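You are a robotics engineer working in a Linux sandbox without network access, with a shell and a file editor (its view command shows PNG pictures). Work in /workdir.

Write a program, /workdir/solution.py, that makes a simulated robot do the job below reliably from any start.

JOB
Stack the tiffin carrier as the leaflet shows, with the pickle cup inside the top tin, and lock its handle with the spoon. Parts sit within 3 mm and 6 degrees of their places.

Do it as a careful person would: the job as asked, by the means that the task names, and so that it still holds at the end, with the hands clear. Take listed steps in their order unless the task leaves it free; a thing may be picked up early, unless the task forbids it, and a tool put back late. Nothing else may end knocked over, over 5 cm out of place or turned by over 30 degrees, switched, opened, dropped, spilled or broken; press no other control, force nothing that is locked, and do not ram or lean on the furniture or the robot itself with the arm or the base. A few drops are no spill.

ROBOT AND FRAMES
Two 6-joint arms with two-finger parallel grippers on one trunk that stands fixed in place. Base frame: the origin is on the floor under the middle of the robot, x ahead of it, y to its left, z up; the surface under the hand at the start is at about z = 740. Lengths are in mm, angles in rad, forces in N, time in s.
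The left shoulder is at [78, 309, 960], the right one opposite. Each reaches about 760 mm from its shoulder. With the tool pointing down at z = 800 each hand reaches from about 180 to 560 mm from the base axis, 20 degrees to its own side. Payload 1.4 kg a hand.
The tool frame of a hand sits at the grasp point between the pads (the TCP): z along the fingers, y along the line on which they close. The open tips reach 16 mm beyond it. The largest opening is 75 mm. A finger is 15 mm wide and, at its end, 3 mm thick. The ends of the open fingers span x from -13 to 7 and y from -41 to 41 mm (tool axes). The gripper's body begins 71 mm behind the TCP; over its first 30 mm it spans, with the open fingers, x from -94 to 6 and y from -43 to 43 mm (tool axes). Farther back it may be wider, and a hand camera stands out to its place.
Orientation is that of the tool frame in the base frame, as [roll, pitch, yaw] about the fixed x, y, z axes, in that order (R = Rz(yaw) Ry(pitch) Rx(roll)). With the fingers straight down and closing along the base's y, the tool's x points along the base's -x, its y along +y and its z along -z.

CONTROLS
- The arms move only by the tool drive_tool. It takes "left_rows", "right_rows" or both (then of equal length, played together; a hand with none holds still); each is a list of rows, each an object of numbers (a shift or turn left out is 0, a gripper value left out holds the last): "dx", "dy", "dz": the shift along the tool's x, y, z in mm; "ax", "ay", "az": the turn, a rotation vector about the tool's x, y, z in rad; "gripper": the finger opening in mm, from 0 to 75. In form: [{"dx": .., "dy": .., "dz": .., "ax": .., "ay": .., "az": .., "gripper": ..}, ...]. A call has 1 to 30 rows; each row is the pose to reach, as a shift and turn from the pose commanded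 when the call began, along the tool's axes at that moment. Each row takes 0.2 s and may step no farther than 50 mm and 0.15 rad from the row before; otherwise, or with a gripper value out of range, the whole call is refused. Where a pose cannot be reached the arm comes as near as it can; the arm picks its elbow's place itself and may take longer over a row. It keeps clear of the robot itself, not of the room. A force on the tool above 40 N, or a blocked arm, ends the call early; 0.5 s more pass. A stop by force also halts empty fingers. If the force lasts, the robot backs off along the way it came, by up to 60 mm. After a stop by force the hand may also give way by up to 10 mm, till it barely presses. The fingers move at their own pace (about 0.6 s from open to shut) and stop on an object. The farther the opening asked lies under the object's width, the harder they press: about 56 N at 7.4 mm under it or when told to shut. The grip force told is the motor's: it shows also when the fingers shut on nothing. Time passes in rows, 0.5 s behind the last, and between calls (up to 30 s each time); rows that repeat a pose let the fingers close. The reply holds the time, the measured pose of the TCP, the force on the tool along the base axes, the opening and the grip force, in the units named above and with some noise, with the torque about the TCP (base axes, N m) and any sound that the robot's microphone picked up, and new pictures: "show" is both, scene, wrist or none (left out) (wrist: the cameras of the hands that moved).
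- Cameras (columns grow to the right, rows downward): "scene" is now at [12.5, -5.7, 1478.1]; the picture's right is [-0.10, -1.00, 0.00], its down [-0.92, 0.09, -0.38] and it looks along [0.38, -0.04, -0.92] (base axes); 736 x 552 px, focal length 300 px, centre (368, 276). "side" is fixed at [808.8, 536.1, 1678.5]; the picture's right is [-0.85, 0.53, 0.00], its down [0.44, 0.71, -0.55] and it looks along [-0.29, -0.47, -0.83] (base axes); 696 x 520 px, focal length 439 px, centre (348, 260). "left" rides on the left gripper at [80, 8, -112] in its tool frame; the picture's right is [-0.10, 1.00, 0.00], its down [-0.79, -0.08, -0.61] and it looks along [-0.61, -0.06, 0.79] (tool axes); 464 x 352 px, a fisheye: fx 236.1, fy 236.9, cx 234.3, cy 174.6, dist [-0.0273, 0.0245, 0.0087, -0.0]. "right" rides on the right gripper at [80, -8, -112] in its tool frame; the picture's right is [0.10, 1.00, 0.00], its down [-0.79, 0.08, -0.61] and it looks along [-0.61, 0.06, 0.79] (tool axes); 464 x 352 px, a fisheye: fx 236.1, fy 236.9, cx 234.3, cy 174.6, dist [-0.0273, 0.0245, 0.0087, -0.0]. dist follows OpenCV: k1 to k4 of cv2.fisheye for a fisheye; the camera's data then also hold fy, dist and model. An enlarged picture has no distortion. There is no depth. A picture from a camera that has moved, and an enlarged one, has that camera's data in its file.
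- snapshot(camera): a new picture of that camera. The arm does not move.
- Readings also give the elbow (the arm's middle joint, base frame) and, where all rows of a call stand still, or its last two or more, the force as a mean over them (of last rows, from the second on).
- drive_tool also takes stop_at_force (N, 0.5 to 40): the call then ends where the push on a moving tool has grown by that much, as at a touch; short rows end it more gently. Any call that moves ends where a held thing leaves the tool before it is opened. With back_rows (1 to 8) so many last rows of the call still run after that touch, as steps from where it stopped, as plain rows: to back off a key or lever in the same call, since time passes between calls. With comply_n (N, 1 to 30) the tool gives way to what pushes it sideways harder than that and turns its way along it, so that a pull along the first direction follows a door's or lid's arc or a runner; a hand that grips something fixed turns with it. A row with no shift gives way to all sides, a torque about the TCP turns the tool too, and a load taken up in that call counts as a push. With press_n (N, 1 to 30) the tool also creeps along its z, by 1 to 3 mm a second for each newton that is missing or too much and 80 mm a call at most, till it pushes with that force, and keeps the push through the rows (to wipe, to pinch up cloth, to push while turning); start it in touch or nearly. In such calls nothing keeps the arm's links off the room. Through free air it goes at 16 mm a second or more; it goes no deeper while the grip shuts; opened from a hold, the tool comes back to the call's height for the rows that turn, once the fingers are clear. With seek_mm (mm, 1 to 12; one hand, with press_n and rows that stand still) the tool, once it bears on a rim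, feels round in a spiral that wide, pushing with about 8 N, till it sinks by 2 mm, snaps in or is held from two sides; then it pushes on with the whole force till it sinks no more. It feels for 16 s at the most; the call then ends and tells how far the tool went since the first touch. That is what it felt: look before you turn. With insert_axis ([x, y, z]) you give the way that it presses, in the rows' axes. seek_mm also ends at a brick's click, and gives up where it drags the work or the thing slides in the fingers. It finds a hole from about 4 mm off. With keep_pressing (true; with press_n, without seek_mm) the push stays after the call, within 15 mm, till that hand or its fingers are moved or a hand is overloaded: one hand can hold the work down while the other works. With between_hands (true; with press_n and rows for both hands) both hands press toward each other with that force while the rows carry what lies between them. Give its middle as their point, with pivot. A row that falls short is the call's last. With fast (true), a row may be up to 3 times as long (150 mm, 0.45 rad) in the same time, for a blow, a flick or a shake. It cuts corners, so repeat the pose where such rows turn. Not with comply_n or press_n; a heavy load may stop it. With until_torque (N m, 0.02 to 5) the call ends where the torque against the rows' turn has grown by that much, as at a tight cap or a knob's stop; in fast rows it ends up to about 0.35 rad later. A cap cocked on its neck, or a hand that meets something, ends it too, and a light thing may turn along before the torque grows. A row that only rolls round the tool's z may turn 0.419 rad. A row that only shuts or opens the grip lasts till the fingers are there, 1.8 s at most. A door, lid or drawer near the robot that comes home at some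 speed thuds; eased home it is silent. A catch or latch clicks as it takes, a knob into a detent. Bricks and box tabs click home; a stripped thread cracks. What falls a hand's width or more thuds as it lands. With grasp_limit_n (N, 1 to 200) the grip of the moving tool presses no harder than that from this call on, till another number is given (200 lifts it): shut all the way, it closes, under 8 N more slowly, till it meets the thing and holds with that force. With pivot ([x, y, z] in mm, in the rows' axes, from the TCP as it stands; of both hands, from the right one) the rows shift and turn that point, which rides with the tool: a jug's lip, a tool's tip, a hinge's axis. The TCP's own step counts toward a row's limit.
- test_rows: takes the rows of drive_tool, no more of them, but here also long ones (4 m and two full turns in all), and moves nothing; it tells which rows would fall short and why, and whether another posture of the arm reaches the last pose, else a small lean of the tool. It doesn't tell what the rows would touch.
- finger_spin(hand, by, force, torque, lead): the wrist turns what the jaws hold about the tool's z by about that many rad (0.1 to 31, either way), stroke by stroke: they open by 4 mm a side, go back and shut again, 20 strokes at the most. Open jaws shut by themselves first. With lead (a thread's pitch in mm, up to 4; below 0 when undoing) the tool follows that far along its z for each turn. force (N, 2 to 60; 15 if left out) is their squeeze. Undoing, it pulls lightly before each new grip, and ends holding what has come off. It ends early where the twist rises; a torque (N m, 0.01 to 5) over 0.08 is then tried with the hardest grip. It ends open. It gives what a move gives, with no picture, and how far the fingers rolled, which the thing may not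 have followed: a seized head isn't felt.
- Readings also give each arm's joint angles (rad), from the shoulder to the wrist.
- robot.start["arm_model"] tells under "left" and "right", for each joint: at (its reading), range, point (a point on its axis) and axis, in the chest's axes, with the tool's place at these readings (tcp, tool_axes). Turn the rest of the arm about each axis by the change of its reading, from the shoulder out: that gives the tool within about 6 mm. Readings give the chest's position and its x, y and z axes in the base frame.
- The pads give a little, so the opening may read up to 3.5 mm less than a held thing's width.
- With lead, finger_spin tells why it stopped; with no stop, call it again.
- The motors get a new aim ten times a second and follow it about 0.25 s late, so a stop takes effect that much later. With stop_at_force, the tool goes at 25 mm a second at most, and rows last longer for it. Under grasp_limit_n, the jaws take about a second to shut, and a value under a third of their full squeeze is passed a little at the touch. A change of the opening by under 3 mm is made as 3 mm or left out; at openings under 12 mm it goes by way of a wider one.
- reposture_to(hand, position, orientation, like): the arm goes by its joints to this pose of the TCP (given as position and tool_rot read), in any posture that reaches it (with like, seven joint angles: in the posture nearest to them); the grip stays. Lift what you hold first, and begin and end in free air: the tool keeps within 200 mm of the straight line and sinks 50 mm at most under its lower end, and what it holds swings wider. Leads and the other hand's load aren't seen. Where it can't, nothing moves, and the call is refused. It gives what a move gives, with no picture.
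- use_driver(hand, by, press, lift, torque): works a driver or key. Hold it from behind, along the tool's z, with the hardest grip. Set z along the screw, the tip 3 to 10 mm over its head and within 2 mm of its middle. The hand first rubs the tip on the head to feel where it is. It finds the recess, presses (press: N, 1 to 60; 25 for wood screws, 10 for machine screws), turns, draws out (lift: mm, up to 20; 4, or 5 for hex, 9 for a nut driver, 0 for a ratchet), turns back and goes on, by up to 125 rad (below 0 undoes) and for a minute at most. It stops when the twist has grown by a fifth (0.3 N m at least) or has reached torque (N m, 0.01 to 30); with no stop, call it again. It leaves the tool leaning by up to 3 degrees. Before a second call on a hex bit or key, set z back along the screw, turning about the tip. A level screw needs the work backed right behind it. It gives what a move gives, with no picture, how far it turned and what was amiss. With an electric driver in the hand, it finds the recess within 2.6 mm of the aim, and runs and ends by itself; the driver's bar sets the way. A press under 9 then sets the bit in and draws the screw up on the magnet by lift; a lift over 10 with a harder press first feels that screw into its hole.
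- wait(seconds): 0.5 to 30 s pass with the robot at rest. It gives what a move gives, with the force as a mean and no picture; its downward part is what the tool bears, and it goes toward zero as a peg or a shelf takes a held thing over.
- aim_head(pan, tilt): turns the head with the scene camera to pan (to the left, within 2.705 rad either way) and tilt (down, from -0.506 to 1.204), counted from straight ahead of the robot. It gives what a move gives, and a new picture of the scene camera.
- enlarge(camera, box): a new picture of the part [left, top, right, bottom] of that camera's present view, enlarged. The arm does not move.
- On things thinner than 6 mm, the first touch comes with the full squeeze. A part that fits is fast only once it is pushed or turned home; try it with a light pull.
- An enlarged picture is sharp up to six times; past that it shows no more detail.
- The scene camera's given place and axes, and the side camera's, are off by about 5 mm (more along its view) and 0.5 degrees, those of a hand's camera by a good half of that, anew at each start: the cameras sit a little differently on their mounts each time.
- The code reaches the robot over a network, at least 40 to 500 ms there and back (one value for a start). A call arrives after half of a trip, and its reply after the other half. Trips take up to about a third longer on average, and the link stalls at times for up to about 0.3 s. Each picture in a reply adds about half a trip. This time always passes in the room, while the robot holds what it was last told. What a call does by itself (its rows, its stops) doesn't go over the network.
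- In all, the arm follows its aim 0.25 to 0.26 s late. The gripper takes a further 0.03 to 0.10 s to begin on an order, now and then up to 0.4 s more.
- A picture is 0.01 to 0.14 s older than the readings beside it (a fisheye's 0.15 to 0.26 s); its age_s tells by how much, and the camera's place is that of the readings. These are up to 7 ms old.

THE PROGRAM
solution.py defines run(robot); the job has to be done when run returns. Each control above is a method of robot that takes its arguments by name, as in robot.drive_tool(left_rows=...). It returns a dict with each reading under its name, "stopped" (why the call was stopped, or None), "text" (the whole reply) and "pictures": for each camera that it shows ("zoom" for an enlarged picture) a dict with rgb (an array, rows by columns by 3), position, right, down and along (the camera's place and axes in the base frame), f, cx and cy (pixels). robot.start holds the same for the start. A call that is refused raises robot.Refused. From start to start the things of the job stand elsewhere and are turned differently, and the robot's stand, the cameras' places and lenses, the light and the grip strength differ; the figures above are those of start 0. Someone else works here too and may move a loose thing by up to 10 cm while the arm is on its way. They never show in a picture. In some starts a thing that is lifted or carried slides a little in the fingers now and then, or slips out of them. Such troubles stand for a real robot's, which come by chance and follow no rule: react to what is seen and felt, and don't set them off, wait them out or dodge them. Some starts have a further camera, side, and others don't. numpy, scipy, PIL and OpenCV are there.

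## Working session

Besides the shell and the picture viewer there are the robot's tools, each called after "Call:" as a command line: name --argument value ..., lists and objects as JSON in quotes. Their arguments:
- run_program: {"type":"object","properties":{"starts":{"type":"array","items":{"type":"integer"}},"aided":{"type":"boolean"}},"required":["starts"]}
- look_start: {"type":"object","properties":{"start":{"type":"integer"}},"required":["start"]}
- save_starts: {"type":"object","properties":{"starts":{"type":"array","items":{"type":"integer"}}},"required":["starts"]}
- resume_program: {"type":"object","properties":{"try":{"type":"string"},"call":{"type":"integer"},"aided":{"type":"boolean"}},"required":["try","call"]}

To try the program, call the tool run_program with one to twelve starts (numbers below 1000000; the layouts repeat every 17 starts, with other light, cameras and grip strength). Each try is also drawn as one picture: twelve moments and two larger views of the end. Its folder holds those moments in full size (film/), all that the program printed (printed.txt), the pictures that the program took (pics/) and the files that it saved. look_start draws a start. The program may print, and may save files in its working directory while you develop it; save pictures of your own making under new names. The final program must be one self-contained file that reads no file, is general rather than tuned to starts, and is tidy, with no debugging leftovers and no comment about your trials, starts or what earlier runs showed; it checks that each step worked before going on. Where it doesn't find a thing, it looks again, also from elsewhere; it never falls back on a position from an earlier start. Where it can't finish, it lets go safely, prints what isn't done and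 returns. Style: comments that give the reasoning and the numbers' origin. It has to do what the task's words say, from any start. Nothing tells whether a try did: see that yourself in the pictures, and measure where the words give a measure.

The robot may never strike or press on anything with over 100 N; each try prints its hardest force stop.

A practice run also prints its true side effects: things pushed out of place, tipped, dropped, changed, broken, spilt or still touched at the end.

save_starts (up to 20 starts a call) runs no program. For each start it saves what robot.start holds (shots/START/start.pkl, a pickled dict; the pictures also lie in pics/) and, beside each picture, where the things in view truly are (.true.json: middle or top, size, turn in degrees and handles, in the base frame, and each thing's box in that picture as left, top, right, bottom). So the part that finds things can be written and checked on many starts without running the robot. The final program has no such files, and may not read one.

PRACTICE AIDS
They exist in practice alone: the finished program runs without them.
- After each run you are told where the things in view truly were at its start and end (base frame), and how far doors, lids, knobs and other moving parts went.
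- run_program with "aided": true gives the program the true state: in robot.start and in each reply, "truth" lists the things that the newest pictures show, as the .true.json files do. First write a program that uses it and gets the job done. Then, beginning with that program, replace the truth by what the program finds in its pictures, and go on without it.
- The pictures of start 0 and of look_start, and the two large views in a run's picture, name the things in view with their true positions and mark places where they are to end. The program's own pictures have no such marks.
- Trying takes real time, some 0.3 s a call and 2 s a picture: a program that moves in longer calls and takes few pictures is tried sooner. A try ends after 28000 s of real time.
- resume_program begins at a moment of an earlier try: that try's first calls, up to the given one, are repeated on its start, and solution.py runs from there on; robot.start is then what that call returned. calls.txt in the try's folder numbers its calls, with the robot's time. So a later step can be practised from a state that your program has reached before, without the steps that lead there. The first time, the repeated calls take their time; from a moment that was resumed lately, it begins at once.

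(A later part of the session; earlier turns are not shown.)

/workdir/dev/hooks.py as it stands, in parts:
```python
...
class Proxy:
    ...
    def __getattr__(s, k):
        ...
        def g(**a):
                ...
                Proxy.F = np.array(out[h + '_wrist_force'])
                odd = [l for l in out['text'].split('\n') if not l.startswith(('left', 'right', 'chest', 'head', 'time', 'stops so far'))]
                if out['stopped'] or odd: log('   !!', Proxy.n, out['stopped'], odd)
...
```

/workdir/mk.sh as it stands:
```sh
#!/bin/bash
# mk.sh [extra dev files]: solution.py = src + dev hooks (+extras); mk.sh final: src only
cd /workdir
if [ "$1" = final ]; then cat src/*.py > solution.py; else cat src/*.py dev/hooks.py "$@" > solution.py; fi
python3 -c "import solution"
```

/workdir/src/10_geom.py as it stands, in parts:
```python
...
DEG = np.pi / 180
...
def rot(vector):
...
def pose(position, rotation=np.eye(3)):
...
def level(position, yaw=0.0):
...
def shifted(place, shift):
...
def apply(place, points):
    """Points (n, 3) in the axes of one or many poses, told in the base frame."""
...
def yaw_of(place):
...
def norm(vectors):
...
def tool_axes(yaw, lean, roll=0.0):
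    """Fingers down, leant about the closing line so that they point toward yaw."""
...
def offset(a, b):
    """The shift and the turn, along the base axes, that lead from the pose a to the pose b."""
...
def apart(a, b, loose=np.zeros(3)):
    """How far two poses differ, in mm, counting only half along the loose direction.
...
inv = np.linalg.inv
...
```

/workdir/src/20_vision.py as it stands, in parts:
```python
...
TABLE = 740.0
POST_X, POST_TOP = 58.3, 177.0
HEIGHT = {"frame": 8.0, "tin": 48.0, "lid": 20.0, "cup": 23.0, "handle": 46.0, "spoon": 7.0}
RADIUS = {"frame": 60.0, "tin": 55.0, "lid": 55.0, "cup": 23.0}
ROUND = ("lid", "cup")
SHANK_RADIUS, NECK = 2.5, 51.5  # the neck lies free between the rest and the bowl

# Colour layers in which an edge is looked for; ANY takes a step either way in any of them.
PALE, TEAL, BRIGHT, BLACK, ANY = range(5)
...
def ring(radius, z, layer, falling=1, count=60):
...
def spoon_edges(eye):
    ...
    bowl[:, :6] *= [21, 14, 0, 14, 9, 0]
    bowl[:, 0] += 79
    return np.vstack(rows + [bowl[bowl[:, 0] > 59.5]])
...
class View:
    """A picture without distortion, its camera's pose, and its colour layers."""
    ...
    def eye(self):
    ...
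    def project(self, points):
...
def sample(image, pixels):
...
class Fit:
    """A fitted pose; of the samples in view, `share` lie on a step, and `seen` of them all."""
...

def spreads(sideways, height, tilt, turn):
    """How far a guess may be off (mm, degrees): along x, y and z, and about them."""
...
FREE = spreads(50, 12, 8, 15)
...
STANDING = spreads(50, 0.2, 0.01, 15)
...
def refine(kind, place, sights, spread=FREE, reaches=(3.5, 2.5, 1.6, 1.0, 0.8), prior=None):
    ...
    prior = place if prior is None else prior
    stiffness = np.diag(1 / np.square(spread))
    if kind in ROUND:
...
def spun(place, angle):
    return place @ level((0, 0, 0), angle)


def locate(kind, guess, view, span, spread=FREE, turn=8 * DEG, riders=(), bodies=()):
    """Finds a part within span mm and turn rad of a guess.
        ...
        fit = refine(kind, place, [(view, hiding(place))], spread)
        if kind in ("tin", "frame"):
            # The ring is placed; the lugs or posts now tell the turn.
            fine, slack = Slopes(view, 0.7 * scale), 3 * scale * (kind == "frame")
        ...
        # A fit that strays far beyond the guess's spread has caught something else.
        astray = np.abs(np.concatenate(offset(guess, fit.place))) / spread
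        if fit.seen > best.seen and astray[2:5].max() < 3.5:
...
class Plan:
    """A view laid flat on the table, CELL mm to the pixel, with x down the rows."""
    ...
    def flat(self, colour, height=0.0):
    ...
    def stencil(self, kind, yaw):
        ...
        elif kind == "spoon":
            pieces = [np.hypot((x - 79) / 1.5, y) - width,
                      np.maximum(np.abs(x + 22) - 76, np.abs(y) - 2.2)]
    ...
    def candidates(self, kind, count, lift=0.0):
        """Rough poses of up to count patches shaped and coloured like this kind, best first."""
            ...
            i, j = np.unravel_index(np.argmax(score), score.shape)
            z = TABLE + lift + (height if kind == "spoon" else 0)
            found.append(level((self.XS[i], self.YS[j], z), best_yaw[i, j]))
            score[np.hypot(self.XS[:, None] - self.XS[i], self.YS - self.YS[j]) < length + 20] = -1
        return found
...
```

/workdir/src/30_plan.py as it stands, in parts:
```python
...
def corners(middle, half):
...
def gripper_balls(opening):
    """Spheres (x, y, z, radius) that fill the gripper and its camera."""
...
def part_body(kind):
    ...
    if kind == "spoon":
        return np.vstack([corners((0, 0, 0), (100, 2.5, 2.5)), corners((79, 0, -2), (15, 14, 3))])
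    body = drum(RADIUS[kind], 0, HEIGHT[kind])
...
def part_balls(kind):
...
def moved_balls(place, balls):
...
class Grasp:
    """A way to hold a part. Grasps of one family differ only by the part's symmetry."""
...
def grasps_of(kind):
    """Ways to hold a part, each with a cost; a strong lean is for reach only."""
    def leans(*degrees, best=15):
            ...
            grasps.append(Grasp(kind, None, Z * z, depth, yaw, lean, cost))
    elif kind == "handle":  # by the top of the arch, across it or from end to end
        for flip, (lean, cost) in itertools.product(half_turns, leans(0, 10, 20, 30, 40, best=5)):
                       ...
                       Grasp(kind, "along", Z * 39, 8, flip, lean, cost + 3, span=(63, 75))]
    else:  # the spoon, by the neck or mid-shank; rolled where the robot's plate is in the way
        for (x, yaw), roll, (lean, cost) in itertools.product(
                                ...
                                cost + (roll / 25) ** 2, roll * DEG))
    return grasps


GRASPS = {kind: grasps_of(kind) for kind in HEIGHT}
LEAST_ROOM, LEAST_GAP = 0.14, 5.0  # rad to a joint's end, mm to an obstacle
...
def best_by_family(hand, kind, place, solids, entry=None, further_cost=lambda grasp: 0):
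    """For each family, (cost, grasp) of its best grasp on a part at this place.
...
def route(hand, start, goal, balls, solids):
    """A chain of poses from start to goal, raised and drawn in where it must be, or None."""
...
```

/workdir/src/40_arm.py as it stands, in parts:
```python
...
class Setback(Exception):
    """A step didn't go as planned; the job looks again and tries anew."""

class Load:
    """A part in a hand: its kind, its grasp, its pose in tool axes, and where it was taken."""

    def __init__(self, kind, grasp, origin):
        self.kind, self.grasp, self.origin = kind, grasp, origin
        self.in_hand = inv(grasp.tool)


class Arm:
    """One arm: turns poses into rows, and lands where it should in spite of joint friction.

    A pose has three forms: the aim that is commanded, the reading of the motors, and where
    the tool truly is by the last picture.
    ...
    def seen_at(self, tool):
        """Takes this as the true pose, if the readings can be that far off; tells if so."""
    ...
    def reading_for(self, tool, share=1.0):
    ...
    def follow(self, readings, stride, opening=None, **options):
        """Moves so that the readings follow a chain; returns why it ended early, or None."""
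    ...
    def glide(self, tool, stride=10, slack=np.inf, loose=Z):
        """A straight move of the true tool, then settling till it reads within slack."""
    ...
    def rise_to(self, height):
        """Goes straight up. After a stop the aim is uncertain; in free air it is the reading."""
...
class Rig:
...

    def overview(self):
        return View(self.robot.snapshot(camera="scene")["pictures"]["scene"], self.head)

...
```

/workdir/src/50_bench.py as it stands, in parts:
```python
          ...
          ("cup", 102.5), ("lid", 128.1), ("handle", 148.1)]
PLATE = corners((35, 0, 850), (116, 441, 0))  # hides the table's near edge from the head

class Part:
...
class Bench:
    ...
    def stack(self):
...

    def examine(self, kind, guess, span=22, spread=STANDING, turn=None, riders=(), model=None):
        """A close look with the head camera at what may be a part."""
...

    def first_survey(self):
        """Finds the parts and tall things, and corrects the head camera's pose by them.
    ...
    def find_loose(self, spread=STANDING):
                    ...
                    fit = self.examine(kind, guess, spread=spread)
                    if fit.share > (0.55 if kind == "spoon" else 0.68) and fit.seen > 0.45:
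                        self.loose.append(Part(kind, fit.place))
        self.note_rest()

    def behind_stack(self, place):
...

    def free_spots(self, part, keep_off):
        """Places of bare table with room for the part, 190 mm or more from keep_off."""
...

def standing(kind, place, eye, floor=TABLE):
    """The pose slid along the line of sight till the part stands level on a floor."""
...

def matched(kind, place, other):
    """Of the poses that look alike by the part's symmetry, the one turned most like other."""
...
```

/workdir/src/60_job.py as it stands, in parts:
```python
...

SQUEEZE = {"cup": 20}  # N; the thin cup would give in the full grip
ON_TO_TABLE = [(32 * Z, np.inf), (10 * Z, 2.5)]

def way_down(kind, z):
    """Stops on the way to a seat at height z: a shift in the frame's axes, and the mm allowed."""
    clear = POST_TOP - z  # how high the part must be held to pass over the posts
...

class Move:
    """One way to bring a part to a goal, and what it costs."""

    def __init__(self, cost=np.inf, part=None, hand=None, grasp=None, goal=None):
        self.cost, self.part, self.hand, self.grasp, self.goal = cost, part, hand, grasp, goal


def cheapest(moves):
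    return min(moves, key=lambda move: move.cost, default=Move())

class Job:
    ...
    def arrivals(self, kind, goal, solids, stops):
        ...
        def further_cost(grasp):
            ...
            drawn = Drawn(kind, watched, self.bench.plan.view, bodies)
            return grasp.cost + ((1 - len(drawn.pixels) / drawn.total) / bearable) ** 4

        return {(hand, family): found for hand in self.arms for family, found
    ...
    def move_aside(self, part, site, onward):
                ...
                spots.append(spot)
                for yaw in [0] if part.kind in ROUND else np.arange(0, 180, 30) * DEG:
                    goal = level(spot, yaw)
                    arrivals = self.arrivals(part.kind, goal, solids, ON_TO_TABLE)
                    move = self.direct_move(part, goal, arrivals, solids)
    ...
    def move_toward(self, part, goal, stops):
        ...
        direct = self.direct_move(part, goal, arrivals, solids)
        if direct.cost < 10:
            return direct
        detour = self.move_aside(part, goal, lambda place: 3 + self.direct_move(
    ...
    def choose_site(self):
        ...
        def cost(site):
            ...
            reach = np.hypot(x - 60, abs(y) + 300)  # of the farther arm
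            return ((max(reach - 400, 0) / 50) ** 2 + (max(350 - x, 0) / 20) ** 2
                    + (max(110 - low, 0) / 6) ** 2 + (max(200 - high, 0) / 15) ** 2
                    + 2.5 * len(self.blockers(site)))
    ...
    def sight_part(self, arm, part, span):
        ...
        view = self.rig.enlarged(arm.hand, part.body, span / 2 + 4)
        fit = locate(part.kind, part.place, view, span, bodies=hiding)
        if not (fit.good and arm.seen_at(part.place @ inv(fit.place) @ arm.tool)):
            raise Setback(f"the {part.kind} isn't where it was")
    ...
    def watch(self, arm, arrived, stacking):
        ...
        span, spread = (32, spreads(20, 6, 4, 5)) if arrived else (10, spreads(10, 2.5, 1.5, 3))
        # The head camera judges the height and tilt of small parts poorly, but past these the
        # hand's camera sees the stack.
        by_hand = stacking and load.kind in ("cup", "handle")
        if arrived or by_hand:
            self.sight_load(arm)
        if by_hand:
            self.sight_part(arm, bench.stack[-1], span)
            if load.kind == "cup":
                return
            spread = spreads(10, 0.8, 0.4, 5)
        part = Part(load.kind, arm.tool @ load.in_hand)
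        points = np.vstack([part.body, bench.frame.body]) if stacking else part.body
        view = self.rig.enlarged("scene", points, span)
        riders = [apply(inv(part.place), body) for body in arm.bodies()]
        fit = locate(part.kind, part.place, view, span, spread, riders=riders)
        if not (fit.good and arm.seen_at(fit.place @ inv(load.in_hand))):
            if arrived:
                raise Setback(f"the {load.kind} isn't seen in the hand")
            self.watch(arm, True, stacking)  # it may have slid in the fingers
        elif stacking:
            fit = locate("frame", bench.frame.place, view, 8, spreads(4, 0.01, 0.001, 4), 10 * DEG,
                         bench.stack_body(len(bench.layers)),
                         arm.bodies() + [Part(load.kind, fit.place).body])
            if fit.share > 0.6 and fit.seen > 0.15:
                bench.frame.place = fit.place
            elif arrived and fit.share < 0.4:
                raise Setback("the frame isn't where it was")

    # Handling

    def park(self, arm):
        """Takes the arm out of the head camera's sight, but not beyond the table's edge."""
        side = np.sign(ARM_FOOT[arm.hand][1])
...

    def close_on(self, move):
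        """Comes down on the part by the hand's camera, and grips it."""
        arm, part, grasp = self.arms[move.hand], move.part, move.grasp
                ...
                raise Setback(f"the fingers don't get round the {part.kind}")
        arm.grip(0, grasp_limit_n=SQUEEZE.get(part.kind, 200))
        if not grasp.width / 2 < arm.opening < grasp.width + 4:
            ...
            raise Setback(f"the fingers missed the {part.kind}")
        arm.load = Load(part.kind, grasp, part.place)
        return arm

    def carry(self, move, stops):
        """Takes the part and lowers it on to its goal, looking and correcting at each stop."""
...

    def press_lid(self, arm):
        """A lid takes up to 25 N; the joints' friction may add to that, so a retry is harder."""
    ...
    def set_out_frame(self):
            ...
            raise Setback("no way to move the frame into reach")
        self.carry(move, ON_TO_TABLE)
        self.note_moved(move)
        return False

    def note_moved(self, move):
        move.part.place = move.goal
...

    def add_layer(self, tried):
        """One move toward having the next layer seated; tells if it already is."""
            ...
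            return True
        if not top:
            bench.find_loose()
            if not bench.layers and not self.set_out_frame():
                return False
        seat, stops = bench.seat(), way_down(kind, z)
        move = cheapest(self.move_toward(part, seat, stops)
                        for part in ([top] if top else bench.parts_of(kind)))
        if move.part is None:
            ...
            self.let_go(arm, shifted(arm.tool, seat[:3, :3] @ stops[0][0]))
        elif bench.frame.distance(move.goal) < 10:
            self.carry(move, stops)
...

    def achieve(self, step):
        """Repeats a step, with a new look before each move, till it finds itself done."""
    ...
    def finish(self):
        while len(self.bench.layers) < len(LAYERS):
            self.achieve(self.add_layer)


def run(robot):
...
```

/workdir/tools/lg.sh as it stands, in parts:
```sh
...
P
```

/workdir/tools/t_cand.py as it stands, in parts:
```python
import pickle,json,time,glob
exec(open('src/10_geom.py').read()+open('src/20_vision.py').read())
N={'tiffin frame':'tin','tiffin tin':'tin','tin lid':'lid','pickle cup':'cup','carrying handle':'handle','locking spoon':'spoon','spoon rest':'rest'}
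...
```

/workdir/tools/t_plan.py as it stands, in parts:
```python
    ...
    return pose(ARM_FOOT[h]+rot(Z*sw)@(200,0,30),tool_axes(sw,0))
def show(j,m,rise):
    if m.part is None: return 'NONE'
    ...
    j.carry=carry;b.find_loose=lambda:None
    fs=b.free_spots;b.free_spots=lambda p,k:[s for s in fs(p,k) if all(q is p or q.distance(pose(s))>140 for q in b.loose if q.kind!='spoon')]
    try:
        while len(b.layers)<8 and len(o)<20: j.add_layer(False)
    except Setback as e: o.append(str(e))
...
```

```bash
cd /workdir && cat > /tmp/p.py <<'E'
exec(open('/workdir/tools/sub.py').read())
V='src/20_vision.py';P='src/30_plan.py';A='src/40_arm.py';B='src/50_bench.py';J='src/60_job.py'
# ---- vision
sub(V,'''SHANK_RADIUS, NECK = 2.5, 51.5  # the neck lies free between the rest and the bowl
''','''SHANK_RADIUS, NECK, BOWL = 2.5, 52.5, 79.0  # the neck lies free between the rest and the bowl
ON_REST = pose(21 * Z, rot(15 * DEG * X))  # how the spoon lies over the table, on its rest
OFF_REST = pose(4.5 * Z, rot(-DEG * Y))
''')
sub(V,'bowl[:, 0] += 79','bowl[:, 0] += BOWL')
sub(V,'(x - 79) / 1.5','(x - BOWL) / 1.5')
cut(V,'def spreads(','FREE = ','''def spreads(sideways, height, tilt, turn, roll=None):
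    """How far a guess may be off (mm, degrees): along its own x, y and z, and about them."""
    return np.array([sideways, sideways, height, (roll or tilt) * DEG, tilt * DEG, turn * DEG])


def spread_axes(guess):
    """Takes a shift and turn from the base axes to those of the guess, laid level."""
    return np.kron(np.eye(2), rot(-Z * yaw_of(guess)))


''')
sub(V,'stiffness = np.diag(1 / np.square(spread))','stiffness = spread_axes(prior).T / np.square(spread) @ spread_axes(prior)')
sub(V,'astray = np.abs(np.concatenate(offset(guess, fit.place))) / spread','astray = np.abs(spread_axes(guess) @ np.concatenate(offset(guess, fit.place))) / spread')
sub(V,'if kind in ("tin", "frame"):\n            # The ring','if turn and kind in ("tin", "frame"):\n            # The ring')
sub(V,'''    return place @ level((0, 0, 0), angle)
''','''    return place @ level((0, 0, 0), angle)
''')
sub(V,'''            z = TABLE + lift + (height if kind == "spoon" else 0)
            found.append(level((self.XS[i], self.YS[j], z), best_yaw[i, j]))
''','''            place = level((self.XS[i], self.YS[j], TABLE + lift), best_yaw[i, j])
            found.append(place @ ON_REST if kind == "spoon" else place)
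''')
# ---- plan
sub(P,'corners((79, 0, -2), (15, 14, 3))','corners((BOWL, 0, -2), (15, 14, 3))')
cut(P,'    else:  # the spoon, by the neck','    return grasps','''    else:  # the spoon, by the neck; rolled where the stack or the robot's plate is in the way
        for roll, (lean, cost) in itertools.product(
                np.arange(-52.5, 38, 7.5), leans(0, 10, 20, 30, best=22)):
            grasps.append(Grasp(kind, roll, X * NECK, 5, np.pi, lean,
                                cost + (roll / 30) ** 2, -roll * DEG))
''')
sub(P,'''    elif kind == "handle":  # by the top''','''    elif kind == "bowl":  # the spoon by its bowl's rim, where it can pivot up and down
        for roll, (lean, cost) in itertools.product((-10, 0, 10), leans(0, 10, 20, 30)):
            grasps.append(Grasp("spoon", roll, X * BOWL, 7, np.pi, lean,
                                cost + (roll / 15) ** 2, roll * DEG, span=(26.5, 42)))
    elif kind == "handle":  # by the top''')
sub(P,'GRASPS = {kind: grasps_of(kind) for kind in HEIGHT}','GRASPS = {kind: grasps_of(kind) for kind in [*HEIGHT, "bowl"]}')
# ---- arm
cut(A,'class Load:','class Arm:','''class Load:
    """A part in a hand: its kind, its grasp, its pose in tool axes, and how to get rid of it."""

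    def __init__(self, kind, grasp, origin, reading):
        self.kind, self.grasp = kind, grasp
        self.in_hand = inv(grasp.tool)
        self.origin = origin  # where it was taken; None once it had better stay where it is
        self.origin_reading = reading
        self.way_out = None  # a tool pose to back out to, where it can't simply be lifted


''')
sub(A,'''    def overview(self):
        return View(''','''    def overview(self):
        return View(''')
# ---- bench
sub(B,'''PLATE = corners(''','''# The spoon lies on the handle's 5 mm plate; the leaflet shows its shank centred on the stack.
SPOON_SEAT = pose((20, 0, LAYERS[-1][1] + 5 + SHANK_RADIUS))
PLATE = corners(''')
cut(B,'    def examine(self','    def first_survey','''    def hiders(self, part):
        """In the part's axes, the bodies of the stack that may stand in front of it."""
        if part is self.frame:
            return self.stack_body(len(self.layers))
        if part.kind != "spoon" or part.place[2, 3] < TABLE + 100:
            return []
        bodies = [corners((x, 0, 165), (2, 7.5, 12)) for x in (-POST_X, POST_X)]
        bodies += [corners((0, 0, 190), (10, 33, 5)), corners((0, -28, 172), (10, 5, 19))]
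        return [apply(inv(part.place) @ self.frame.place, body) for body in bodies]

    def examine(self, kind, guess, span=22, spread=STANDING, turn=None, riders=(), model=None,
                camera="scene"):
        """A close look at what may be a part."""
        view = self.rig.enlarged(camera, Part(kind, guess).body, span + 14)
        turn = turn or (90 * DEG if kind in ("tin", "frame") else 8 * DEG)
        if kind == "spoon" and guess[2, 3] < TABLE + 30:  # is there wood under it?
            beside = corners((-5, 0, -8), (25, 11, 0))
            _, g, b = np.median(sample(view.rgb, view.project(apply(guess, beside))), axis=0)
            if g < 1.25 * b:
                guess = standing(kind, guess, view.eye, lying=OFF_REST)
        fit = locate(model or kind, guess, view, span, spread, turn, riders,
                     [PLATE] if camera == "scene" else [])
        if kind in ("tin", "lid"):  # their rims are alike, so the colour inside has to agree
            inside = view.project(apply(fit.place, ring(35, HEIGHT[kind], 0)[:, :3]))
            if (np.median(sample(view.layers, inside)[:, TEAL]) > 8) != (kind == "lid"):
                return Fit(guess)
        return fit

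''')
sub(B,'''                    if fit.share > (0.55 if kind == "spoon" else 0.68) and fit.seen > 0.45:
                        self.loose.append(Part(kind, fit.place))
        self.note_rest()
''','''                    if convincing(kind, fit):
                        self.loose.append(Part(kind, fit.place))
        self.note_rest()

    def find_under(self, hand, kind):
        """Looks for a part on the table under a hand's camera."""
        x, y, _ = eye = self.rig.camera(hand)[:3, 3]
        plan = Plan(self.rig.enlarged(hand, corners((x + 70, y, TABLE), (110, 330, 0)), 0))
        for guess in plan.candidates(kind, 3):
            fit = self.examine(kind, guess, spread=FREE, camera=hand)
            if convincing(kind, fit) and self.frame.distance(fit.place) > 60:
                self.loose.append(Part(kind, standing(kind, fit.place, eye)))
                break
        self.note_rest()
''')
sub(B,'''    def free_spots(self''','''    def spoon_seats(self):
        """Where the spoon belongs, with its bowl on either side."""
        return [spun(self.frame.place, angle) @ SPOON_SEAT for angle in (0, np.pi)]

    def spoon_in_posts(self):
        """The spoon and its seat if it lies in a post's window, home or not; else None."""
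        for way, seat in itertools.product((15, 85), self.spoon_seats()):
            guess = Part("spoon", seat @ pose(way * X))
            fit = self.examine("spoon", guess.place, 38, spreads(50, 0.3, 0.3, 5, roll=20), 6 * DEG)
            if convincing("spoon", fit):
                return Part("spoon", fit.place), seat
        return None

    def free_spots(self''')
cut(B,'def standing(','def matched(','''def convincing(kind, fit):
    return fit.share > (0.55 if kind == "spoon" else 0.68) and fit.seen > 0.45


def standing(kind, place, eye, floor=TABLE, lying=None):
    """The pose slid along the line of sight till the part stands level on a floor."""
    if lying is None:
        lying = np.eye(4) if kind != "spoon" else ON_REST if place[2, 3] > TABLE + 10 else OFF_REST
    rim = Z * HEIGHT[kind] * (kind in RADIUS)
    middle = apply(place, rim[None])[0]
    middle += (middle - eye) * (floor + lying[2, 3] - place[2, 3]) / (middle - eye)[2]
    return level((*middle[:2], floor), yaw_of(place)) @ lying


''')
# ---- job
cut(J,'SQUEEZE = ','def way_down','''# Ways to a goal are lists of stops: a shift from the goal, in its axes, and the mm allowed there.
ON_TO_TABLE = [(48 * Z, np.inf), (14 * Z, 2.5)]

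# The spoon is carried by its neck, 1 degree tip up, since tip down it would jam between the
# first window and the handle. It is let go 7 mm short of the second post, and lies down flat.
THREADED = pose((POST_X - 20, 0, 0.7), rot(DEG * Y)) @ pose((50 - POST_X) * X)  # from its seat
THREADING = [(165 * X + 6 * Z, np.inf), (127 * X, 0.9), (114 * X, 0.7), (101 * X, 1.5),
             (85 * X, 1.5), (45 * X, 1.5), (0 * X, 1.5)]


''')
sub(J,'''"""Stops on the way to a seat at height z: a shift in the frame's axes, and the mm allowed."""''','''"""The way to a seat at height z in the frame."""''')
sub(J,'''            return grasp.cost + ((1 - len(drawn.pixels) / drawn.total) / bearable) ** 4
''','''            hidden = (1 - len(drawn.pixels) / drawn.total) / bearable
            return grasp.cost + hidden**4 if hidden < 1.25 else np.inf
''')
sub(J,'''(max(reach - 400, 0) / 50) ** 2 + (max(350 - x, 0) / 20) ** 2
                    + (max(110 - low, 0) / 6) ** 2 + (max(200 - high, 0) / 15) ** 2''','''(max(reach - 410, 0) / 22) ** 2 + (max(350 - x, 0) / 20) ** 2
                    + (max(110 - low, 0) / 27) ** 4 + (max(200 - high, 0) / 15) ** 2''')
sub(J,'''        fit = locate(part.kind, part.place, view, span, bodies=hiding)
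''','''        fit = locate(part.kind, part.place, view, span, riders=self.bench.hiders(part), bodies=hiding)
''')
cut(J,'        # The head camera judges the height','    # Handling','''        # The head camera judges the height and tilt of small parts poorly, but past these the
        # hand's camera sees the stack.
        by_hand = stacking and load.kind in ("cup", "handle", "spoon")
        if load.origin is not None:  # else it lies on the stack, and its height is known
            if arrived or by_hand:
                self.sight_load(arm)
            if by_hand:
                self.sight_part(arm, bench.frame if load.kind == "spoon" else bench.stack[-1], span)
        if by_hand:
            if load.kind == "cup":
                return
            spread = spreads(10, 0.3, 0.1, 5) if load.kind == "spoon" else spreads(10, 0.8, 0.4, 5)
        part = Part(load.kind, arm.tool @ load.in_hand)
        points = np.vstack([part.body, bench.frame.body]) if stacking else part.body
        view = self.rig.enlarged("scene", points, span)
        riders = [apply(inv(part.place), body) for body in arm.bodies()] + bench.hiders(part)
        # With a post behind the hand, a search for the frame's turn would go astray.
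        fit = locate(part.kind, part.place, view, span, spread,
                     0 if part.kind == "frame" else 8 * DEG, riders)
        if not (fit.good and arm.seen_at(fit.place @ inv(load.in_hand))):
            if arrived:
                raise Setback(f"the {load.kind} isn't seen in the hand")
            self.watch(arm, True, stacking)  # it may have slid in the fingers
        elif stacking:
            fit = locate("frame", bench.frame.place, view, 8, spreads(4, 0.01, 0.001, 0.6), 0,
                         bench.hiders(bench.frame), arm.bodies() + [Part(load.kind, fit.place).body])
            if fit.share > 0.6 and fit.seen > 0.15:
                bench.frame.place = fit.place
            elif arrived and fit.share < 0.4:
                raise Setback("the frame isn't where it was")

''')
sub(J,'''    def close_on(self, move):
        """Comes down on the part by the hand's camera, and grips it."""''','''    def close_on(self, move, squeeze=200):
        """Comes down on the part by the hand's camera, and grips it."""''')
sub(J,'grasp_limit_n=SQUEEZE.get(part.kind, 200)','grasp_limit_n=squeeze')
sub(J,'Load(part.kind, grasp, part.place)','Load(part.kind, grasp, part.place, arm.reading_for(around))')
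cut(J,'    def carry(self','    def press_lid','''    def guide(self, arm, goal, stops, stacking):
        """Brings the load through its stops, looking and correcting at each.

        Returns the goal, which goes with the frame if that is nudged on the way.
        """
        load, frame = arm.load, self.bench.frame
        stood = frame.place
        for index, (shift, slack) in enumerate(stops):
            for _ in range(4):
                arm.glide(frame.place @ inv(stood) @ shifted(goal, shift) @ inv(load.in_hand), 7, slack)
                self.watch(arm, False, stacking)
                miss = apart(arm.tool @ load.in_hand, frame.place @ inv(stood) @ shifted(goal, shift), Z)
                # Once it is lined up, a wide miss means that it is caught, and mustn't be forced.
                caught = index > 0 and miss > 5.5 or frame.distance(stood) > 9
                if miss < 1.3 * slack or caught:
                    break
            if miss > 3 * slack or caught:
                raise Setback(f"the {load.kind} doesn't line up with its place")
        return frame.place @ inv(stood) @ goal

    def carry(self, move):
        """Takes the part to its goal and lets it go there."""
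        kind, stacking = move.part.kind, move.goal[2, 3] > TABLE + 2 and move.stacking
        arm = self.close_on(move, 20 if kind == "cup" else 200)  # the thin cup would give
        load, (arrival, _) = arm.load, move.stops[0]
        arm.glide(shifted(arm.tool, Z * (48 if kind == "frame" else 30)))  # the frame is heavy
        self.sight_load(arm)
        arm.travel(shifted(move.goal, arrival) @ inv(load.in_hand), self.bench.solids(move.part))
        self.watch(arm, True, stacking)
        outside = shifted(move.goal, arrival) @ inv(load.in_hand)
        if kind == "spoon" and stacking:
            load.way_out = outside
            self.guide(arm, move.goal, move.stops[1:], stacking)
            self.let_go(arm)
            return
        goal = self.guide(arm, move.goal, move.stops[1:], stacking)
        arm.glide(shifted(goal, -2.5 * Z) @ inv(load.in_hand), stride=4)
        if stacking and kind == "lid":
            self.press_lid(arm)
        self.let_go(arm, outside)
        if not stacking:
            move.part.place = move.goal
            if kind != "frame":
                self.bench.loose.append(move.part)

''')
sub(J,'move.part.kind, move.goal[2, 3] > TABLE + 2 and move.stacking','move.part.kind, move.stacking')
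cut(J,'class Move:','def cheapest','''class Move:
    """One way to bring a part to a goal, and what it costs; its stops are in the base axes."""

    def __init__(self, cost=np.inf, part=None, hand=None, grasp=None, goal=None):
        self.cost, self.part, self.hand, self.grasp, self.goal = cost, part, hand, grasp, goal
        self.stops, self.stacking = ON_TO_TABLE, False


''')
sub(J,'''        if direct.cost < 10:
            return direct''','''        direct.stops = [(goal[:3, :3] @ shift, slack) for shift, slack in stops]
        direct.stacking = stops is not ON_TO_TABLE
        if direct.cost < 10:
            return direct''')
sub(J,'''                for yaw in [0] if part.kind in ROUND else np.arange(0, 180, 30) * DEG:
                    goal = level(spot, yaw)
''','''                for yaw in [0] if part.kind in ROUND else np.arange(-180, 0, 30) * DEG:
                    goal = level(spot, yaw) @ (OFF_REST if part.kind == "spoon" else np.eye(4))
''')
cut(J,'''        self.carry(move, ON_TO_TABLE)
        self.note_moved(move)
        return False

    def note_moved''','    def add_layer','''        self.carry(move)
        return False

    def search(self, kind):
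        """The loose parts of a kind. The hands look for any that the head can't see."""
        self.bench.find_loose()
        for hand, y in (("right", -40), ("left", 190), ("right", -300), ("left", 450)):
            if not self.bench.parts_of(kind):
                arm = self.arms[hand]
                arm.travel(pose((255, y, 985), tool_axes(0, -10 * DEG)), self.bench.solids(), 75)
                self.bench.find_under(hand, kind)
                self.park(arm)
        return self.bench.parts_of(kind)

''')
sub(J,'''        if not top:
            bench.find_loose()
            if not bench.layers and not self.set_out_frame():
                return False
''','''        parts = [top] if top else self.search(kind)
        if not top and not bench.layers and not self.set_out_frame():
            return False
''')
sub(J,'''        move = cheapest(self.move_toward(part, seat, stops)
                        for part in ([top] if top else bench.parts_of(kind)))''','''        move = cheapest(self.move_toward(part, seat, stops) for part in parts)''')
cut(J,'''        elif bench.frame.distance(move.goal) < 10:''','    def achieve','''        else:
            self.carry(move)
        return False

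    def lock(self, tried):
        """One move toward having the spoon through both posts; tells if it already is."""
        bench = self.bench
        found = bench.spoon_in_posts() if tried else None
        if found:
            spoon, seat = found
            along, across, _ = (inv(seat) @ spoon.place)[:3, 3]
            # The windows leave it 1.3 mm of play to each side.
            if abs(along) < 1.3 and abs(across) < 2.2 and spoon.place[:3, 0] @ seat[:3, 0] > np.cos(2.5 * DEG):
                return True
            self.slide_home(spoon, seat)
            return False
        move = cheapest(self.move_toward(spoon, seat @ THREADED, THREADING)
                        for spoon in self.search("spoon") for seat in bench.spoon_seats()[:1])
        if move.part is None:
            raise Setback("the spoon isn't in view and in reach")
        self.carry(move)
        return False

    def slide_home(self, spoon, seat):
        """Steers the spoon along the handle into the second post, pinching its bowl lightly."""
        solids = self.bench.solids()
        move = cheapest(Move(cost + grasp.cost, spoon, hand, grasp) for hand in self.arms for cost, grasp
                        in best_by_family(hand, "bowl", spoon.place, solids).values())
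        if move.part is None:
            raise Setback("the spoon's bowl is out of reach")
        arm = self.close_on(move, 8)
        arm.load.origin = None
        way = (inv(seat) @ spoon.place)[0, 3]
        # Its tip meets the second post 23 mm short of home.
        stops = [(left * seat[:3, 0], slack) for left, slack in ((70, 1.5), (28, 0.7), (15, 1.2))
                 if left < way + 4] + [(0 * X, 0.6)]
        roll = np.arctan2(spoon.place[2, 1], spoon.place[2, 2])
        self.guide(arm, seat @ pose(0.3 * Z, rot(X * np.clip(0, roll - 0.3, roll + 0.3))), stops, True)
        self.let_go(arm)

    def recover(self):
        """Sets down whatever is held where it came from, and frees the hands."""
        for arm in self.arms.values():
            load = arm.load
            if load and (load.origin is None or arm.opening < load.grasp.width / 2):
                arm.load = None
                arm.grip(load.grasp.opening)
            elif load and load.way_out is not None:
                arm.glide(load.way_out)
            safe = TABLE + POST_TOP + (55 if arm.load else 25)
            if arm.tool[2, 3] < safe or not arm.aim_is_sure:
                near = self.bench.frame.distance(arm.tool) < 130
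                arm.rise_to(max(safe * near, arm.tool[2, 3] + (15 if near else 45)))
            if arm.load:
                tool = load.origin @ inv(load.in_hand)
                frame = self.bench.frame if load.kind == "frame" else None
                arm.travel(shifted(tool, Z * 45), self.bench.solids(frame))
                arm.shift, arm.skew = offset(load.origin_reading, load.origin @ load.grasp.tool)
                arm.glide(shifted(tool, Z * (30 if frame else 12)), slack=1.0)
                arm.follow([arm.reading_for(shifted(tool, -Z * 2))], 5, stop_at_force=15)
                self.let_go(arm)
                arm.rise_to(arm.tool[2, 3] + 30)

''')
sub(J,'''            self.achieve(self.add_layer)
''','''            self.achieve(self.add_layer)
        self.achieve(self.lock)
''')
# tools
cut('tools/t_plan.py','def show(j,m,rise)','    fs=b.free_spots','''def show(j,m):
    b=j.bench;g=m.grasp;P=parkpose(j,m.hand);T=m.part.place@g.tool;B=gripper_balls(g.opening);G=shifted(m.goal,m.stops[0][0])@g.tool
    r=[route(m.hand,P,T@g.way_in[0],B,b.solids()),route(m.hand,shifted(T,Z*30),G,np.vstack([B,moved_balls(inv(g.tool),part_balls(m.part.kind))]),b.solids(m.part)),route(m.hand,G,P,B,b.solids())]
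    return '%s%s:%s%d/%.0f%s'%(m.part.kind[:3]+('(r%d)'%g.family[0] if m.part.kind=='spoon' else ''),'' if m.stacking or m.part.kind=='frame' and norm(m.goal[:3,3]-j.site[:3,3])<1 else '>(%d,%d)'%tuple(m.goal[:2,3]),m.hand[0].upper(),round(g.family[1]/DEG),m.cost,''.join('!%d'%n for n,x in enumerate(r) if x is None))
if __name__=='__main__':
  for i in map(int,sys.argv[1:]):
    t=time.time();j=mkjob(i);b=j.bench;j.site=j.choose_site();o=[]
    def carry(m):
        o.append(show(j,m));b.forget(m.part)
        if m.stacking and m.part.kind=='spoon': raise Setback('')
        if m.stacking: b.layers.append(Part(m.part.kind,inv(b.frame.place)@b.seat()))
        elif m.part is b.frame: m.part.place=matched('frame',m.goal,b.facing_head(m.goal[:3,3]))
        else: m.part.place=m.goal;b.loose.append(m.part)
    j.carry=carry;b.find_loose=lambda:None
''')
sub('tools/t_plan.py','while len(b.layers)<8 and len(o)<20: j.add_layer(False)','while len(o)<20: (j.add_layer if len(b.layers)<8 else j.lock)(False)')
E
python3 /tmp/p.py && ./mk.sh && cat > tools/plan_all.sh <<'E'
#!/bin/bash
cd /workdir; (python3 tools/t_plan.py 0 1 2 3 4 5 6 7 8 2>&1 | tail -9 > /tmp/a1 &  python3 tools/t_plan.py 9 10 11 12 13 14 15 16 2>&1 | tail -8 > /tmp/a2; wait); cat /tmp/a1 /tmp/a2
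E
chmod +x tools/plan_all.sh; tools/plan_all.sh
```

```text
0 [410.   0.] han>(354,-418):R10/0 fra:R50/3 tin:L50/5 lid:L20/4 tin>(330,302):L20/8 tin:L50/5 lid:R20/4 tin:R50/9 cup:L20/3 lid:R30/3 han:R30/4 spo(r7):R20/1  10s
1 [350.   0.] han>(378,-418):R20/1 fra:L30/1 tin:L40/3 lid:R10/3 tin:L40/3 lid:L20/3 tin:R30/4 cup:L20/3 lid:R20/3 han:R20/3 spo(r-15):R20/2  10s
2 [330. -50.] lid>(354,278):L20/1 fra:L20/0 tin:L50/4 lid:R10/3 tin:R20/5 lid:L20/3 tin:L30/1 cup:L20/3 lid:L30/4 han:L30/8 spo(r22):R30/4  6s
3 [350.  30.] han>(306,-394):R10/0 fra:L30/1 tin:L20/2 lid:L10/3 tin:L20/2 lid:R20/3 tin:R40/3 cup:L20/3 lid:R30/3 han:R30/6 spo(r7):R30/1  6s
4 [350.   0.] han>(330,566):L0/0 fra:R20/0 tin:L20/2 lid:L10/3 tin:L20/2 lid:R20/3 tin:R20/1 cup:L20/3 lid:R20/3 han:L20/3 spo(r-7):R20/2  6s
5 [400.   0.] lid>(450,-394):R20/0 han>(402,494):L10/0 fra:L30/1 tin:L20/7 lid:R20/3 tin:L50/5 lid:R20/3 tin>(522,-346):R50/8 tin:R30/1 cup:L20/3 lid:L30/3 han:L30/4 spo(r7):R30/1  9s
6 [350.   0.] han>(330,-586):R10/0 fra:R20/0 tin:L20/2 lid:L10/3 tin:L20/3 lid:R20/3 tin:R20/2 cup:R30/3 lid:R20/3 han:R20/3 spo(r-15):R10/6  6s
7 [400.   0.] han>(378,-394):R30/2 fra:L30/1 tin:R50/4 lid:L20/3 tin:L50/5 lid:R20/3 tin:L30/2 cup:L20/3 lid:R30/3 han:R30/4 spo(r7):R30/1  5s
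8 [350.   0.] lid>(330,-250):R10/1 fra:L20/1 tin:L40/4 lid:R10/3 tin:L40/3 lid:R20/3 tin:R30/4 cup:L20/3 lid:L20/3 han:R20/6 spo(r-15):R20/5  8s
9 [340. -30.] lid>(378,-250):R10/0 fra:L20/0 tin:L50/4 lid:R10/3 tin:L50/4 lid:L20/4 tin:L40/4 cup:L20/3 lid:R38/4 han:L30/8 spo(r-7):R20/1  6s
10 [350.   0.] han>(450,350):L0/0 fra:L20/0 tin:L20/3 lid:R10/3 tin:L20/3 lid:R20/3 tin>(402,-466):R30/4 tin:R20/1 cup:L20/3 lid:L20/3 han:L20/3 spo(r-7):R20/1  10s
11 [350.   0.] lid>(354,-370):R10/0 fra:L30/1 tin:L40/3 lid:R10/3 tin>(546,-81):R30/6 tin:R40/2 lid:R20/3 tin:L30/2 cup:L20/3 lid:L20/3 han:L20/3 spo(r0):R20/1  10s
12 [350.   0.] fra:L20/0 tin:L40/3 lid:R10/3 tin:L40/3 lid:R20/3 tin:L40/2 cup:L20/3 lid:L20/3 han:L30/6 spo(r-15):R20/2  5s
13 [350.   0.] han>(498,446):L10/1 fra:R30/1 tin:R20/2 lid:R10/3 tin:L20/3 lid:L20/3 tin:L30/1 cup:L20/3 lid:R20/3 han:L20/3 spo(r-15):R10/4  6s
14 [400.   0.] lid>(378,-394):R10/0 han>(570,470):L30/1 fra:L20/2 tin:R40/5 lid:R20/3 tin:L50/6 lid:R20/3 tin:L30/3 cup:L20/3 lid:L30/3 han:L30/4 spo(r7):R30/1  11s
15 [350.   0.] han>(306,-322):R20/2 fra:L30/1 tin:R40/2 lid:R10/3 tin:L40/3 lid:R20/3 tin:L20/1 cup:L20/3 lid:L20/4 han:R20/4 spo(r-15):R0/7  6s
16 [350.   0.] han>(306,446):L10/0 fra:L30/1 tin:R40/3 lid:R10/3 tin:L30/3 lid:R20/3 tin:L20/2 cup:L20/3 lid:L20/3 han:L20/3 spo(r-7):R20/1  7s
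```

```bash
cd /workdir && python3 tools/resume.py 021_start10 355
```

```text
(no output)
```

Call:
resume_program --try "021_start10" --call 355 --aided true

```text
start 10: the program ran to its end; ended at 998 s after 255 calls; force stops 0; side effects: none; picture: runs/024_start10/film.png
truly, at the start (base frame, mm): tiffin frame middle [404.0, 7.0, 829.0], turned -95.0 degrees; tiffin tin middle [520.0, 186.0, 764.0], turned -118.0 degrees; tin lid middle [312.0, 173.0, 750.0], turned -92.0 degrees; tiffin tin middle [586.0, -75.0, 764.0], turned 104.0 degrees; tin lid middle [340.0, -147.0, 750.0], turned -79.0 degrees; tiffin tin middle [366.0, 466.0, 764.0], turned -42.0 degrees; tin lid middle [364.0, -316.0, 750.0], turned 48.0 degrees; pickle cup middle [316.0, 278.0, 752.0], turned -176.0 degrees; carrying handle middle [285.0, 20.0, 763.0], turned -90.0 degrees; locking spoon middle [194.0, -52.0, 761.0], turned -75.0 degrees; spoon rest middle [193.0, -47.0, 752.0], turned -75.0 degrees
truly, at the end (base frame, mm): tiffin frame middle [348.0, -4.0, 829.0], turned -95.0 degrees; tiffin tin middle [349.0, -5.0, 815.0], turned 85.0 degrees; tin lid middle [349.0, -6.0, 878.0], turned -69.0 degrees; tiffin tin middle [349.0, -5.0, 862.0], turned -95.0 degrees; tin lid middle [348.0, -5.0, 785.0], turned -64.0 degrees; tiffin tin middle [348.0, -4.0, 769.0], turned -95.0 degrees; tin lid middle [349.0, -4.0, 832.0], turned -158.0 degrees; pickle cup middle [350.0, -4.0, 854.0], turned 41.0 degrees; carrying handle middle [348.0, -3.0, 912.0], turned -95.0 degrees; locking spoon middle [194.0, -52.0, 761.0], turned -75.0 degrees; spoon rest middle [193.0, -47.0, 752.0], turned -75.0 degrees
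384 Trying again: no cup is in view and in reach
514 Trying again: the right arm was stopped: out of reach
532 Trying again: the right arm was stopped: out of reach
553 Trying again: the right arm was stopped: out of reach
571 Trying again: the right arm was stopped: out of reach
592 Trying again: the spoon isn't where it was
elf.close_on(move, 20 if kind == "cup" else 200)  # the thin cup would give
  File "solution.py", line 1920, in g
    f(*a, **k); return o(*a, **k)
                       ~^^^^^^^^^
  File "solution.py", line 1645, in close_on
    arm.travel(first, self.bench.solids(), grasp.opening)
    ~~~~~~~~~~^^^^^^^^^^^^^^^^^^^^^^^^^^^^^^^^^^^^^^^^^^^
  File "solution.py", line 1118, in travel
    self.insist(self.follow(readings, 25 if self.load else 40, opening))
    ~~~~~~~~~~~^^^^^^^^^^^^^^^^^^^^^^^^^^^^^^^^^^^^^^^^^^^^^^^^^^^^^^^^^
  File "solution.py", line 1057, in insist
    raise Setback(f"the {self.hand} arm was stopped: {stopped}")
<run_path>.Setback: the right arm was stopped: out of reach

ok lid@387 NO lid@427 ok han@447 ok spo@509 spo@529 spo@540 spo@568 spo@579 spo@607 cpu 32
```

```bash
cd /workdir; grep -n "SEATED\|TAKE" runs/024_start10/log.txt | cut -c1-130; tools/lg.sh 024_start10 412 426 | cut -c1-140;  tools/lg.sh 024_start10 462 500 | grep -v examine | cut -c1-140 | head -30; grep "!!" runs/024_start10/log.txt | cut -c1-420 | head -4;  tools/lg.sh 024_start10 509 514 | cut -c1-140; tools/lg.sh 024_start10 541 551 | cut -c1-140; python3 tools/resume.py 024_start10 1
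```

```text
19:SEATED? 386 5 cup [ 1.6  0.7 -0.4] [0.3 0.7 0. ]
21:TAKE 387 t=643 lid left [321.1 180.3 740. ] -> [352.6   1.8 867.9] lean 20 cost 3.1 None
48:SEATED? 427 6 lid [ 2.4 -0.8  0.3] [-0.   0.1  0. ]
50:TAKE 427 t=714 lid right [355.5   0.7 868.2] -> [353.1   1.5 867.8] lean 20 cost 5.1 None
61:SEATED? 446 6 lid [ 2.2 -1.1  0.5] [-0.1  0.   0. ]
63:TAKE 447 t=752 handle left [450. 326. 740.] -> [353.8   1.6 887.8] lean 20 cost 2.9 across
116:SEATED? 508 7 handle [-1.4  1.3  1.9] [-0.1  1.8 -0.5]
118:TAKE 509 t=834 spoon right [198.  -44.3 761. ] -> [349.1 -48.2 896.2] lean 20 cost 0.7 -7.5
131:TAKE 529 t=866 spoon right [193.6 -64.2 761. ] -> [349.1 -48.  896.2] lean 30 cost 2.9 -15.0
139:TAKE 540 t=882 spoon right [200.4 -44.7 761. ] -> [349.1 -48.  896.3] lean 20 cost 2.2 -15.0
154:TAKE 568 t=926 spoon right [192.9 -64.  761. ] -> [349.1 -48.  896.3] lean 30 cost 4.6 -15.0
162:TAKE 579 t=942 spoon right [200.4 -44.7 761. ] -> [349.  -48.1 896.3] lean 20 cost 3.7 -15.0
178:TAKE 607 t=988 spoon right [193.1 -64.6 761. ] -> [349.  -48.  896.4] lean 30 cost 6.0 -15.0
 416 watch lid 0.96/0.50 [355.8 0.6 879.8] t1.2 y25 d[4.9 -2.2 -0.2] r[-1.1 0.8 0] F[-1 0 -1] T 350 -5 880 y-68 t2
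 416 watch frame 0.82/0.61 [354.8 2 739.8] t0.4 y-95 d[0.6 -0.1 0] r[0 0 0.1] F[-1 0 -1] T 348 -4 740 y-95 t0
 force 418 [0.7 0.7 16.7] [343.9, -3.5, 890.3]
 force 419 [0.4 -0.3 24.6] [340.7, -1.7, 886.5]
 force 420 [0.2 -0.1 25.7] [340.1, -1.1, 883.4]
 grip 422 36 -> 36.4 shift [7.6 9.2 -4.4] skew [2 -1.8 0] sag [1 -1.4 -0.7 -17.6 4.3 -1.6] F [-1.5 2 1]
 426 examine frame 0.78/0.57 [354.8 1.9 739.7] t0.4 y-95 d[0 -0.1 0] r[0 0 0.1] F[2 2 1] T 348 -4 740 y-94 t0
 462 sight_part handle 0.72/0.72 [450.1 325.3 740.2] t0.4 y-180 d[0.1 -0.7 0.2] r[-0.3 -0.2 0] F[2 0 -1] T 439 318 740 y1 t0
 grip 463 0 -> 17.2 shift [7.9 -1 -0.3] skew [5.2 1.5 -4.6] sag [-1.7 -2.5 3.1 -3.5 0.1 0.5] F [-1.2 0.1 -0.4]
 465 sight_load handle 0.71/0.56 [447.4 324.3 766.3] t2.2 y180 d[0.1 -1.7 -0.2] r[1.7 -0.2 0] F[1 -1 -2] T 437 318 766 y1 t1
 in hand off [1.7 -0.1 -0.5] [0.2 -1.7 -0.1]
 468 sight_load handle 0.86/0.67 [351.8 0.6 943.8] t0.4 y85 d[0 0.1 0] r[0.1 0.7 0] F[-2 4 -3] T 351 6 942 y-98 t4
 in hand off [1.7 -0.1 -0.4] [0.1 -1 -0.1]
 469 sight_part lid 0.79/0.42 [350 -15.8 871.9] t7.1 y-95 d[-5.5 -16.1 4.1] r[-3.9 -5.9 0] F[-2 4 -3] T 349 -6 868 y-68 t0
 470 watch handle 0.64/0.28 [358.6 13 940.9] t7.5 y82 d[-6.1 1.1 0.8] r[-0.2 0.2 -2.4] F[-2 4 -3] T 351 6 942 y-98 t4
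 470 watch frame 0.78/0.37 [354.9 1.8 739.7] t0.4 y-95 d[0.1 0 0] r[0 0 -0.3] F[-2 4 -3] T 348 -4 740 y-94 t0
 475 sight_load handle 0.87/0.68 [352.8 1.2 921.2] t0.4 y85 d[0 0.1 0.1] r[0.1 -0.1 0] F[-1 2 -2] T 342 -4 921 y-96 t10
 in hand off [1.7 0 -0.5] [0 -1.1 -0.1]
 476 sight_part lid 0.88/0.38 [350.7 0.6 868.6] t1.4 y-95 d[-4.9 0.3 0.8] r[-0.3 1.3 0] F[-1 2 -2] T 349 -6 868 y-68 t0
 477 watch handle 0.75/0.43 [352.2 1.4 921.4] t1.9 y84 d[-4.2 0.9 0.9] r[0.3 -0.1 -0.8] F[-1 2 -2] T 342 -4 921 y-96 t10
 477 watch frame 0.77/0.39 [355.1 1.9 739.7] t0.4 y-96 d[0.3 0.1 0] r[0 0 -0.1] F[-1 2 -2] T 348 -4 740 y-94 t0
 479 sight_load handle 0.86/0.67 [353.9 1.7 920.2] t0.5 y85 d[0 0 -0.1] r[0 -0.1 0] F[0 0 0] T 344 -4 920 y-96 t9
 in hand off [1.7 0 -0.4] [0 -1.2 -0.1]
 480 sight_part lid 0.87/0.36 [352.3 2 869.2] t0.5 y-96 d[-3.6 1.6 1.4] r[0.4 -0.3 0] F[0 0 0] T 349 -6 868 y-68 t0
 481 watch handle 0.71/0.41 [353.5 1 919.8] t0.3 y84 d[-4.2 0.5 1] r[0.3 0 -0.2] F[0 0 0] T 344 -4 920 y-96 t9
 481 watch frame 0.81/0.38 [355 1.8 739.7] t0.4 y-96 d[-0.1 -0.1 0] r[0 0 -0.1] F[0 0 0] T 348 -4 740 y-94 t0
 483 sight_load handle 0.87/0.68 [353.1 1.7 921.8] t0.2 y85 d[0 0 0.1] r[0 0.1 0] F[0 0 0] T 344 -4 922 y-95 t9
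 in hand off [1.7 0 -0.5] [0 -1.1 -0.1]
 484 sight_part lid 0.88/0.39 [351.5 1.2 868.7] t0.2 y-96 d[-4.2 0.9 0.9] r[0.2 0 0] F[0 0 0] T 349 -6 868 y-68 t0
 485 watch handle 0.70/0.39 [353 1.6 921.9] t0.2 y85 d[-4.3 0.7 1] r[0.2 0 0] F[0 0 0] T 344 -4 922 y-95 t9
 485 watch frame 0.83/0.35 [355 1.8 739.7] t0.4 y-96 d[0 0 0] r[0 0 -0.2] F[0 0 0] T 348 -4 740 y-94 t0
 487 sight_load handle 0.84/0.66 [353.6 1.7 910.6] t0.5 y84 d[0.1 0 0] r[0 -0.1 0] F[2 -2 1] T 344 -4 911 y-96 t9
 in hand off [1.7 0 -0.4] [0 -1.2 0]
 488 sight_part lid 0.92/0.32 [350.3 1.2 867.4] t3.4 y-96 d[-5.4 0.9 -0.5] r[0.7 3.3 0] F[2 -2 1] T 349 -6 868 y-68 t0
 489 watch handle 0.85/0.50 [353.1 2 911.7] t4.0 y84 d[-3.4 0.6 0.5] r[0.1 -0.2 0] F[2 -2 1] T 344 -3 911 y-96 t9
 489 watch frame 0.78/0.32 [355.1 1.9 739.7] t0.4 y-96 d[0.1 0.1 0] r[0 0 -0.1] F[2 -2 1] T 348 -4 740 y-94 t0
 491 sight_load handle 0.85/0.67 [353.6 2.1 910.9] t0.9 y84 d[0 0 0] r[0 -0.2 0] F[-3 4 -2] T 346 -4 910 y-96 t6
TAKE 509 t=834 spoon right [198 -44.3 761] -> [349.1 -48.2 896.2] lean 20 cost 0.7 -7.5
 511 sight_part spoon 0.60/0.60 [194.2 -55.9 760.6] t11.0 y-77 d[-3.7 -11.6 -0.4] r[2 -10.8 -1.7] F[-2 -1 0] T 194 -52 761 y-75 t15
514 Trying again: the right arm was stopped: out of reach
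 542 sight_part spoon 0.67/0.67 [194.2 -57.1 760.4] t16.8 y-76 d[-6.2 -12.4 -0.7] r[-0.8 -2 0.9] F[0 0 1] T 194 -52 761 y-75 t15
 547 sight_part spoon 0.66/0.66 [203.6 -44.5 759.9] t14.4 y-77 d[3.2 0.2 -1.2] r[-0.1 0.6 -0.7] F[-1 -1 1] T 194 -52 761 y-75 t15
 549 sight_part spoon 0.68/0.68 [201 -44.7 760.6] t15.1 y-77 d[0.5 0 -0.4] r[0 -0.1 -0.2] F[-3 -1 1] T 194 -52 761 y-75 t15states at [356, 385, 386, 426, 445, 446, 507, 508, 516, 534, 555, 573, 594]
```

```bash
cd /workdir && head -3 runs/024_start10/calls.txt; ls runs/024_start10/pics | head -4; python3 - <<'E'
exec(open('/workdir/tools/sub.py').read())
sub('dev/hooks.py',"if not l.startswith(('left', 'right', 'chest', 'head', 'time', 'stops so far'))]","if 'out of reach' in l or not l.startswith(('left', 'right', 'chest', 'head', 'time', 'stops so far'))]")
E
wc -l runs/024_start10/calls.txt; ls runs/024_start10/pics/*.png | wc -l; grep -c "enlarge\|snapshot" runs/024_start10/calls.txt
```

```text
1 0.1 s snapshot
2 0.3 s snapshot
3 0.4 s snapshot
401_zoom.json
401_zoom.png
402_scene.json
402_scene.png
610 runs/024_start10/calls.txt
136
276
```

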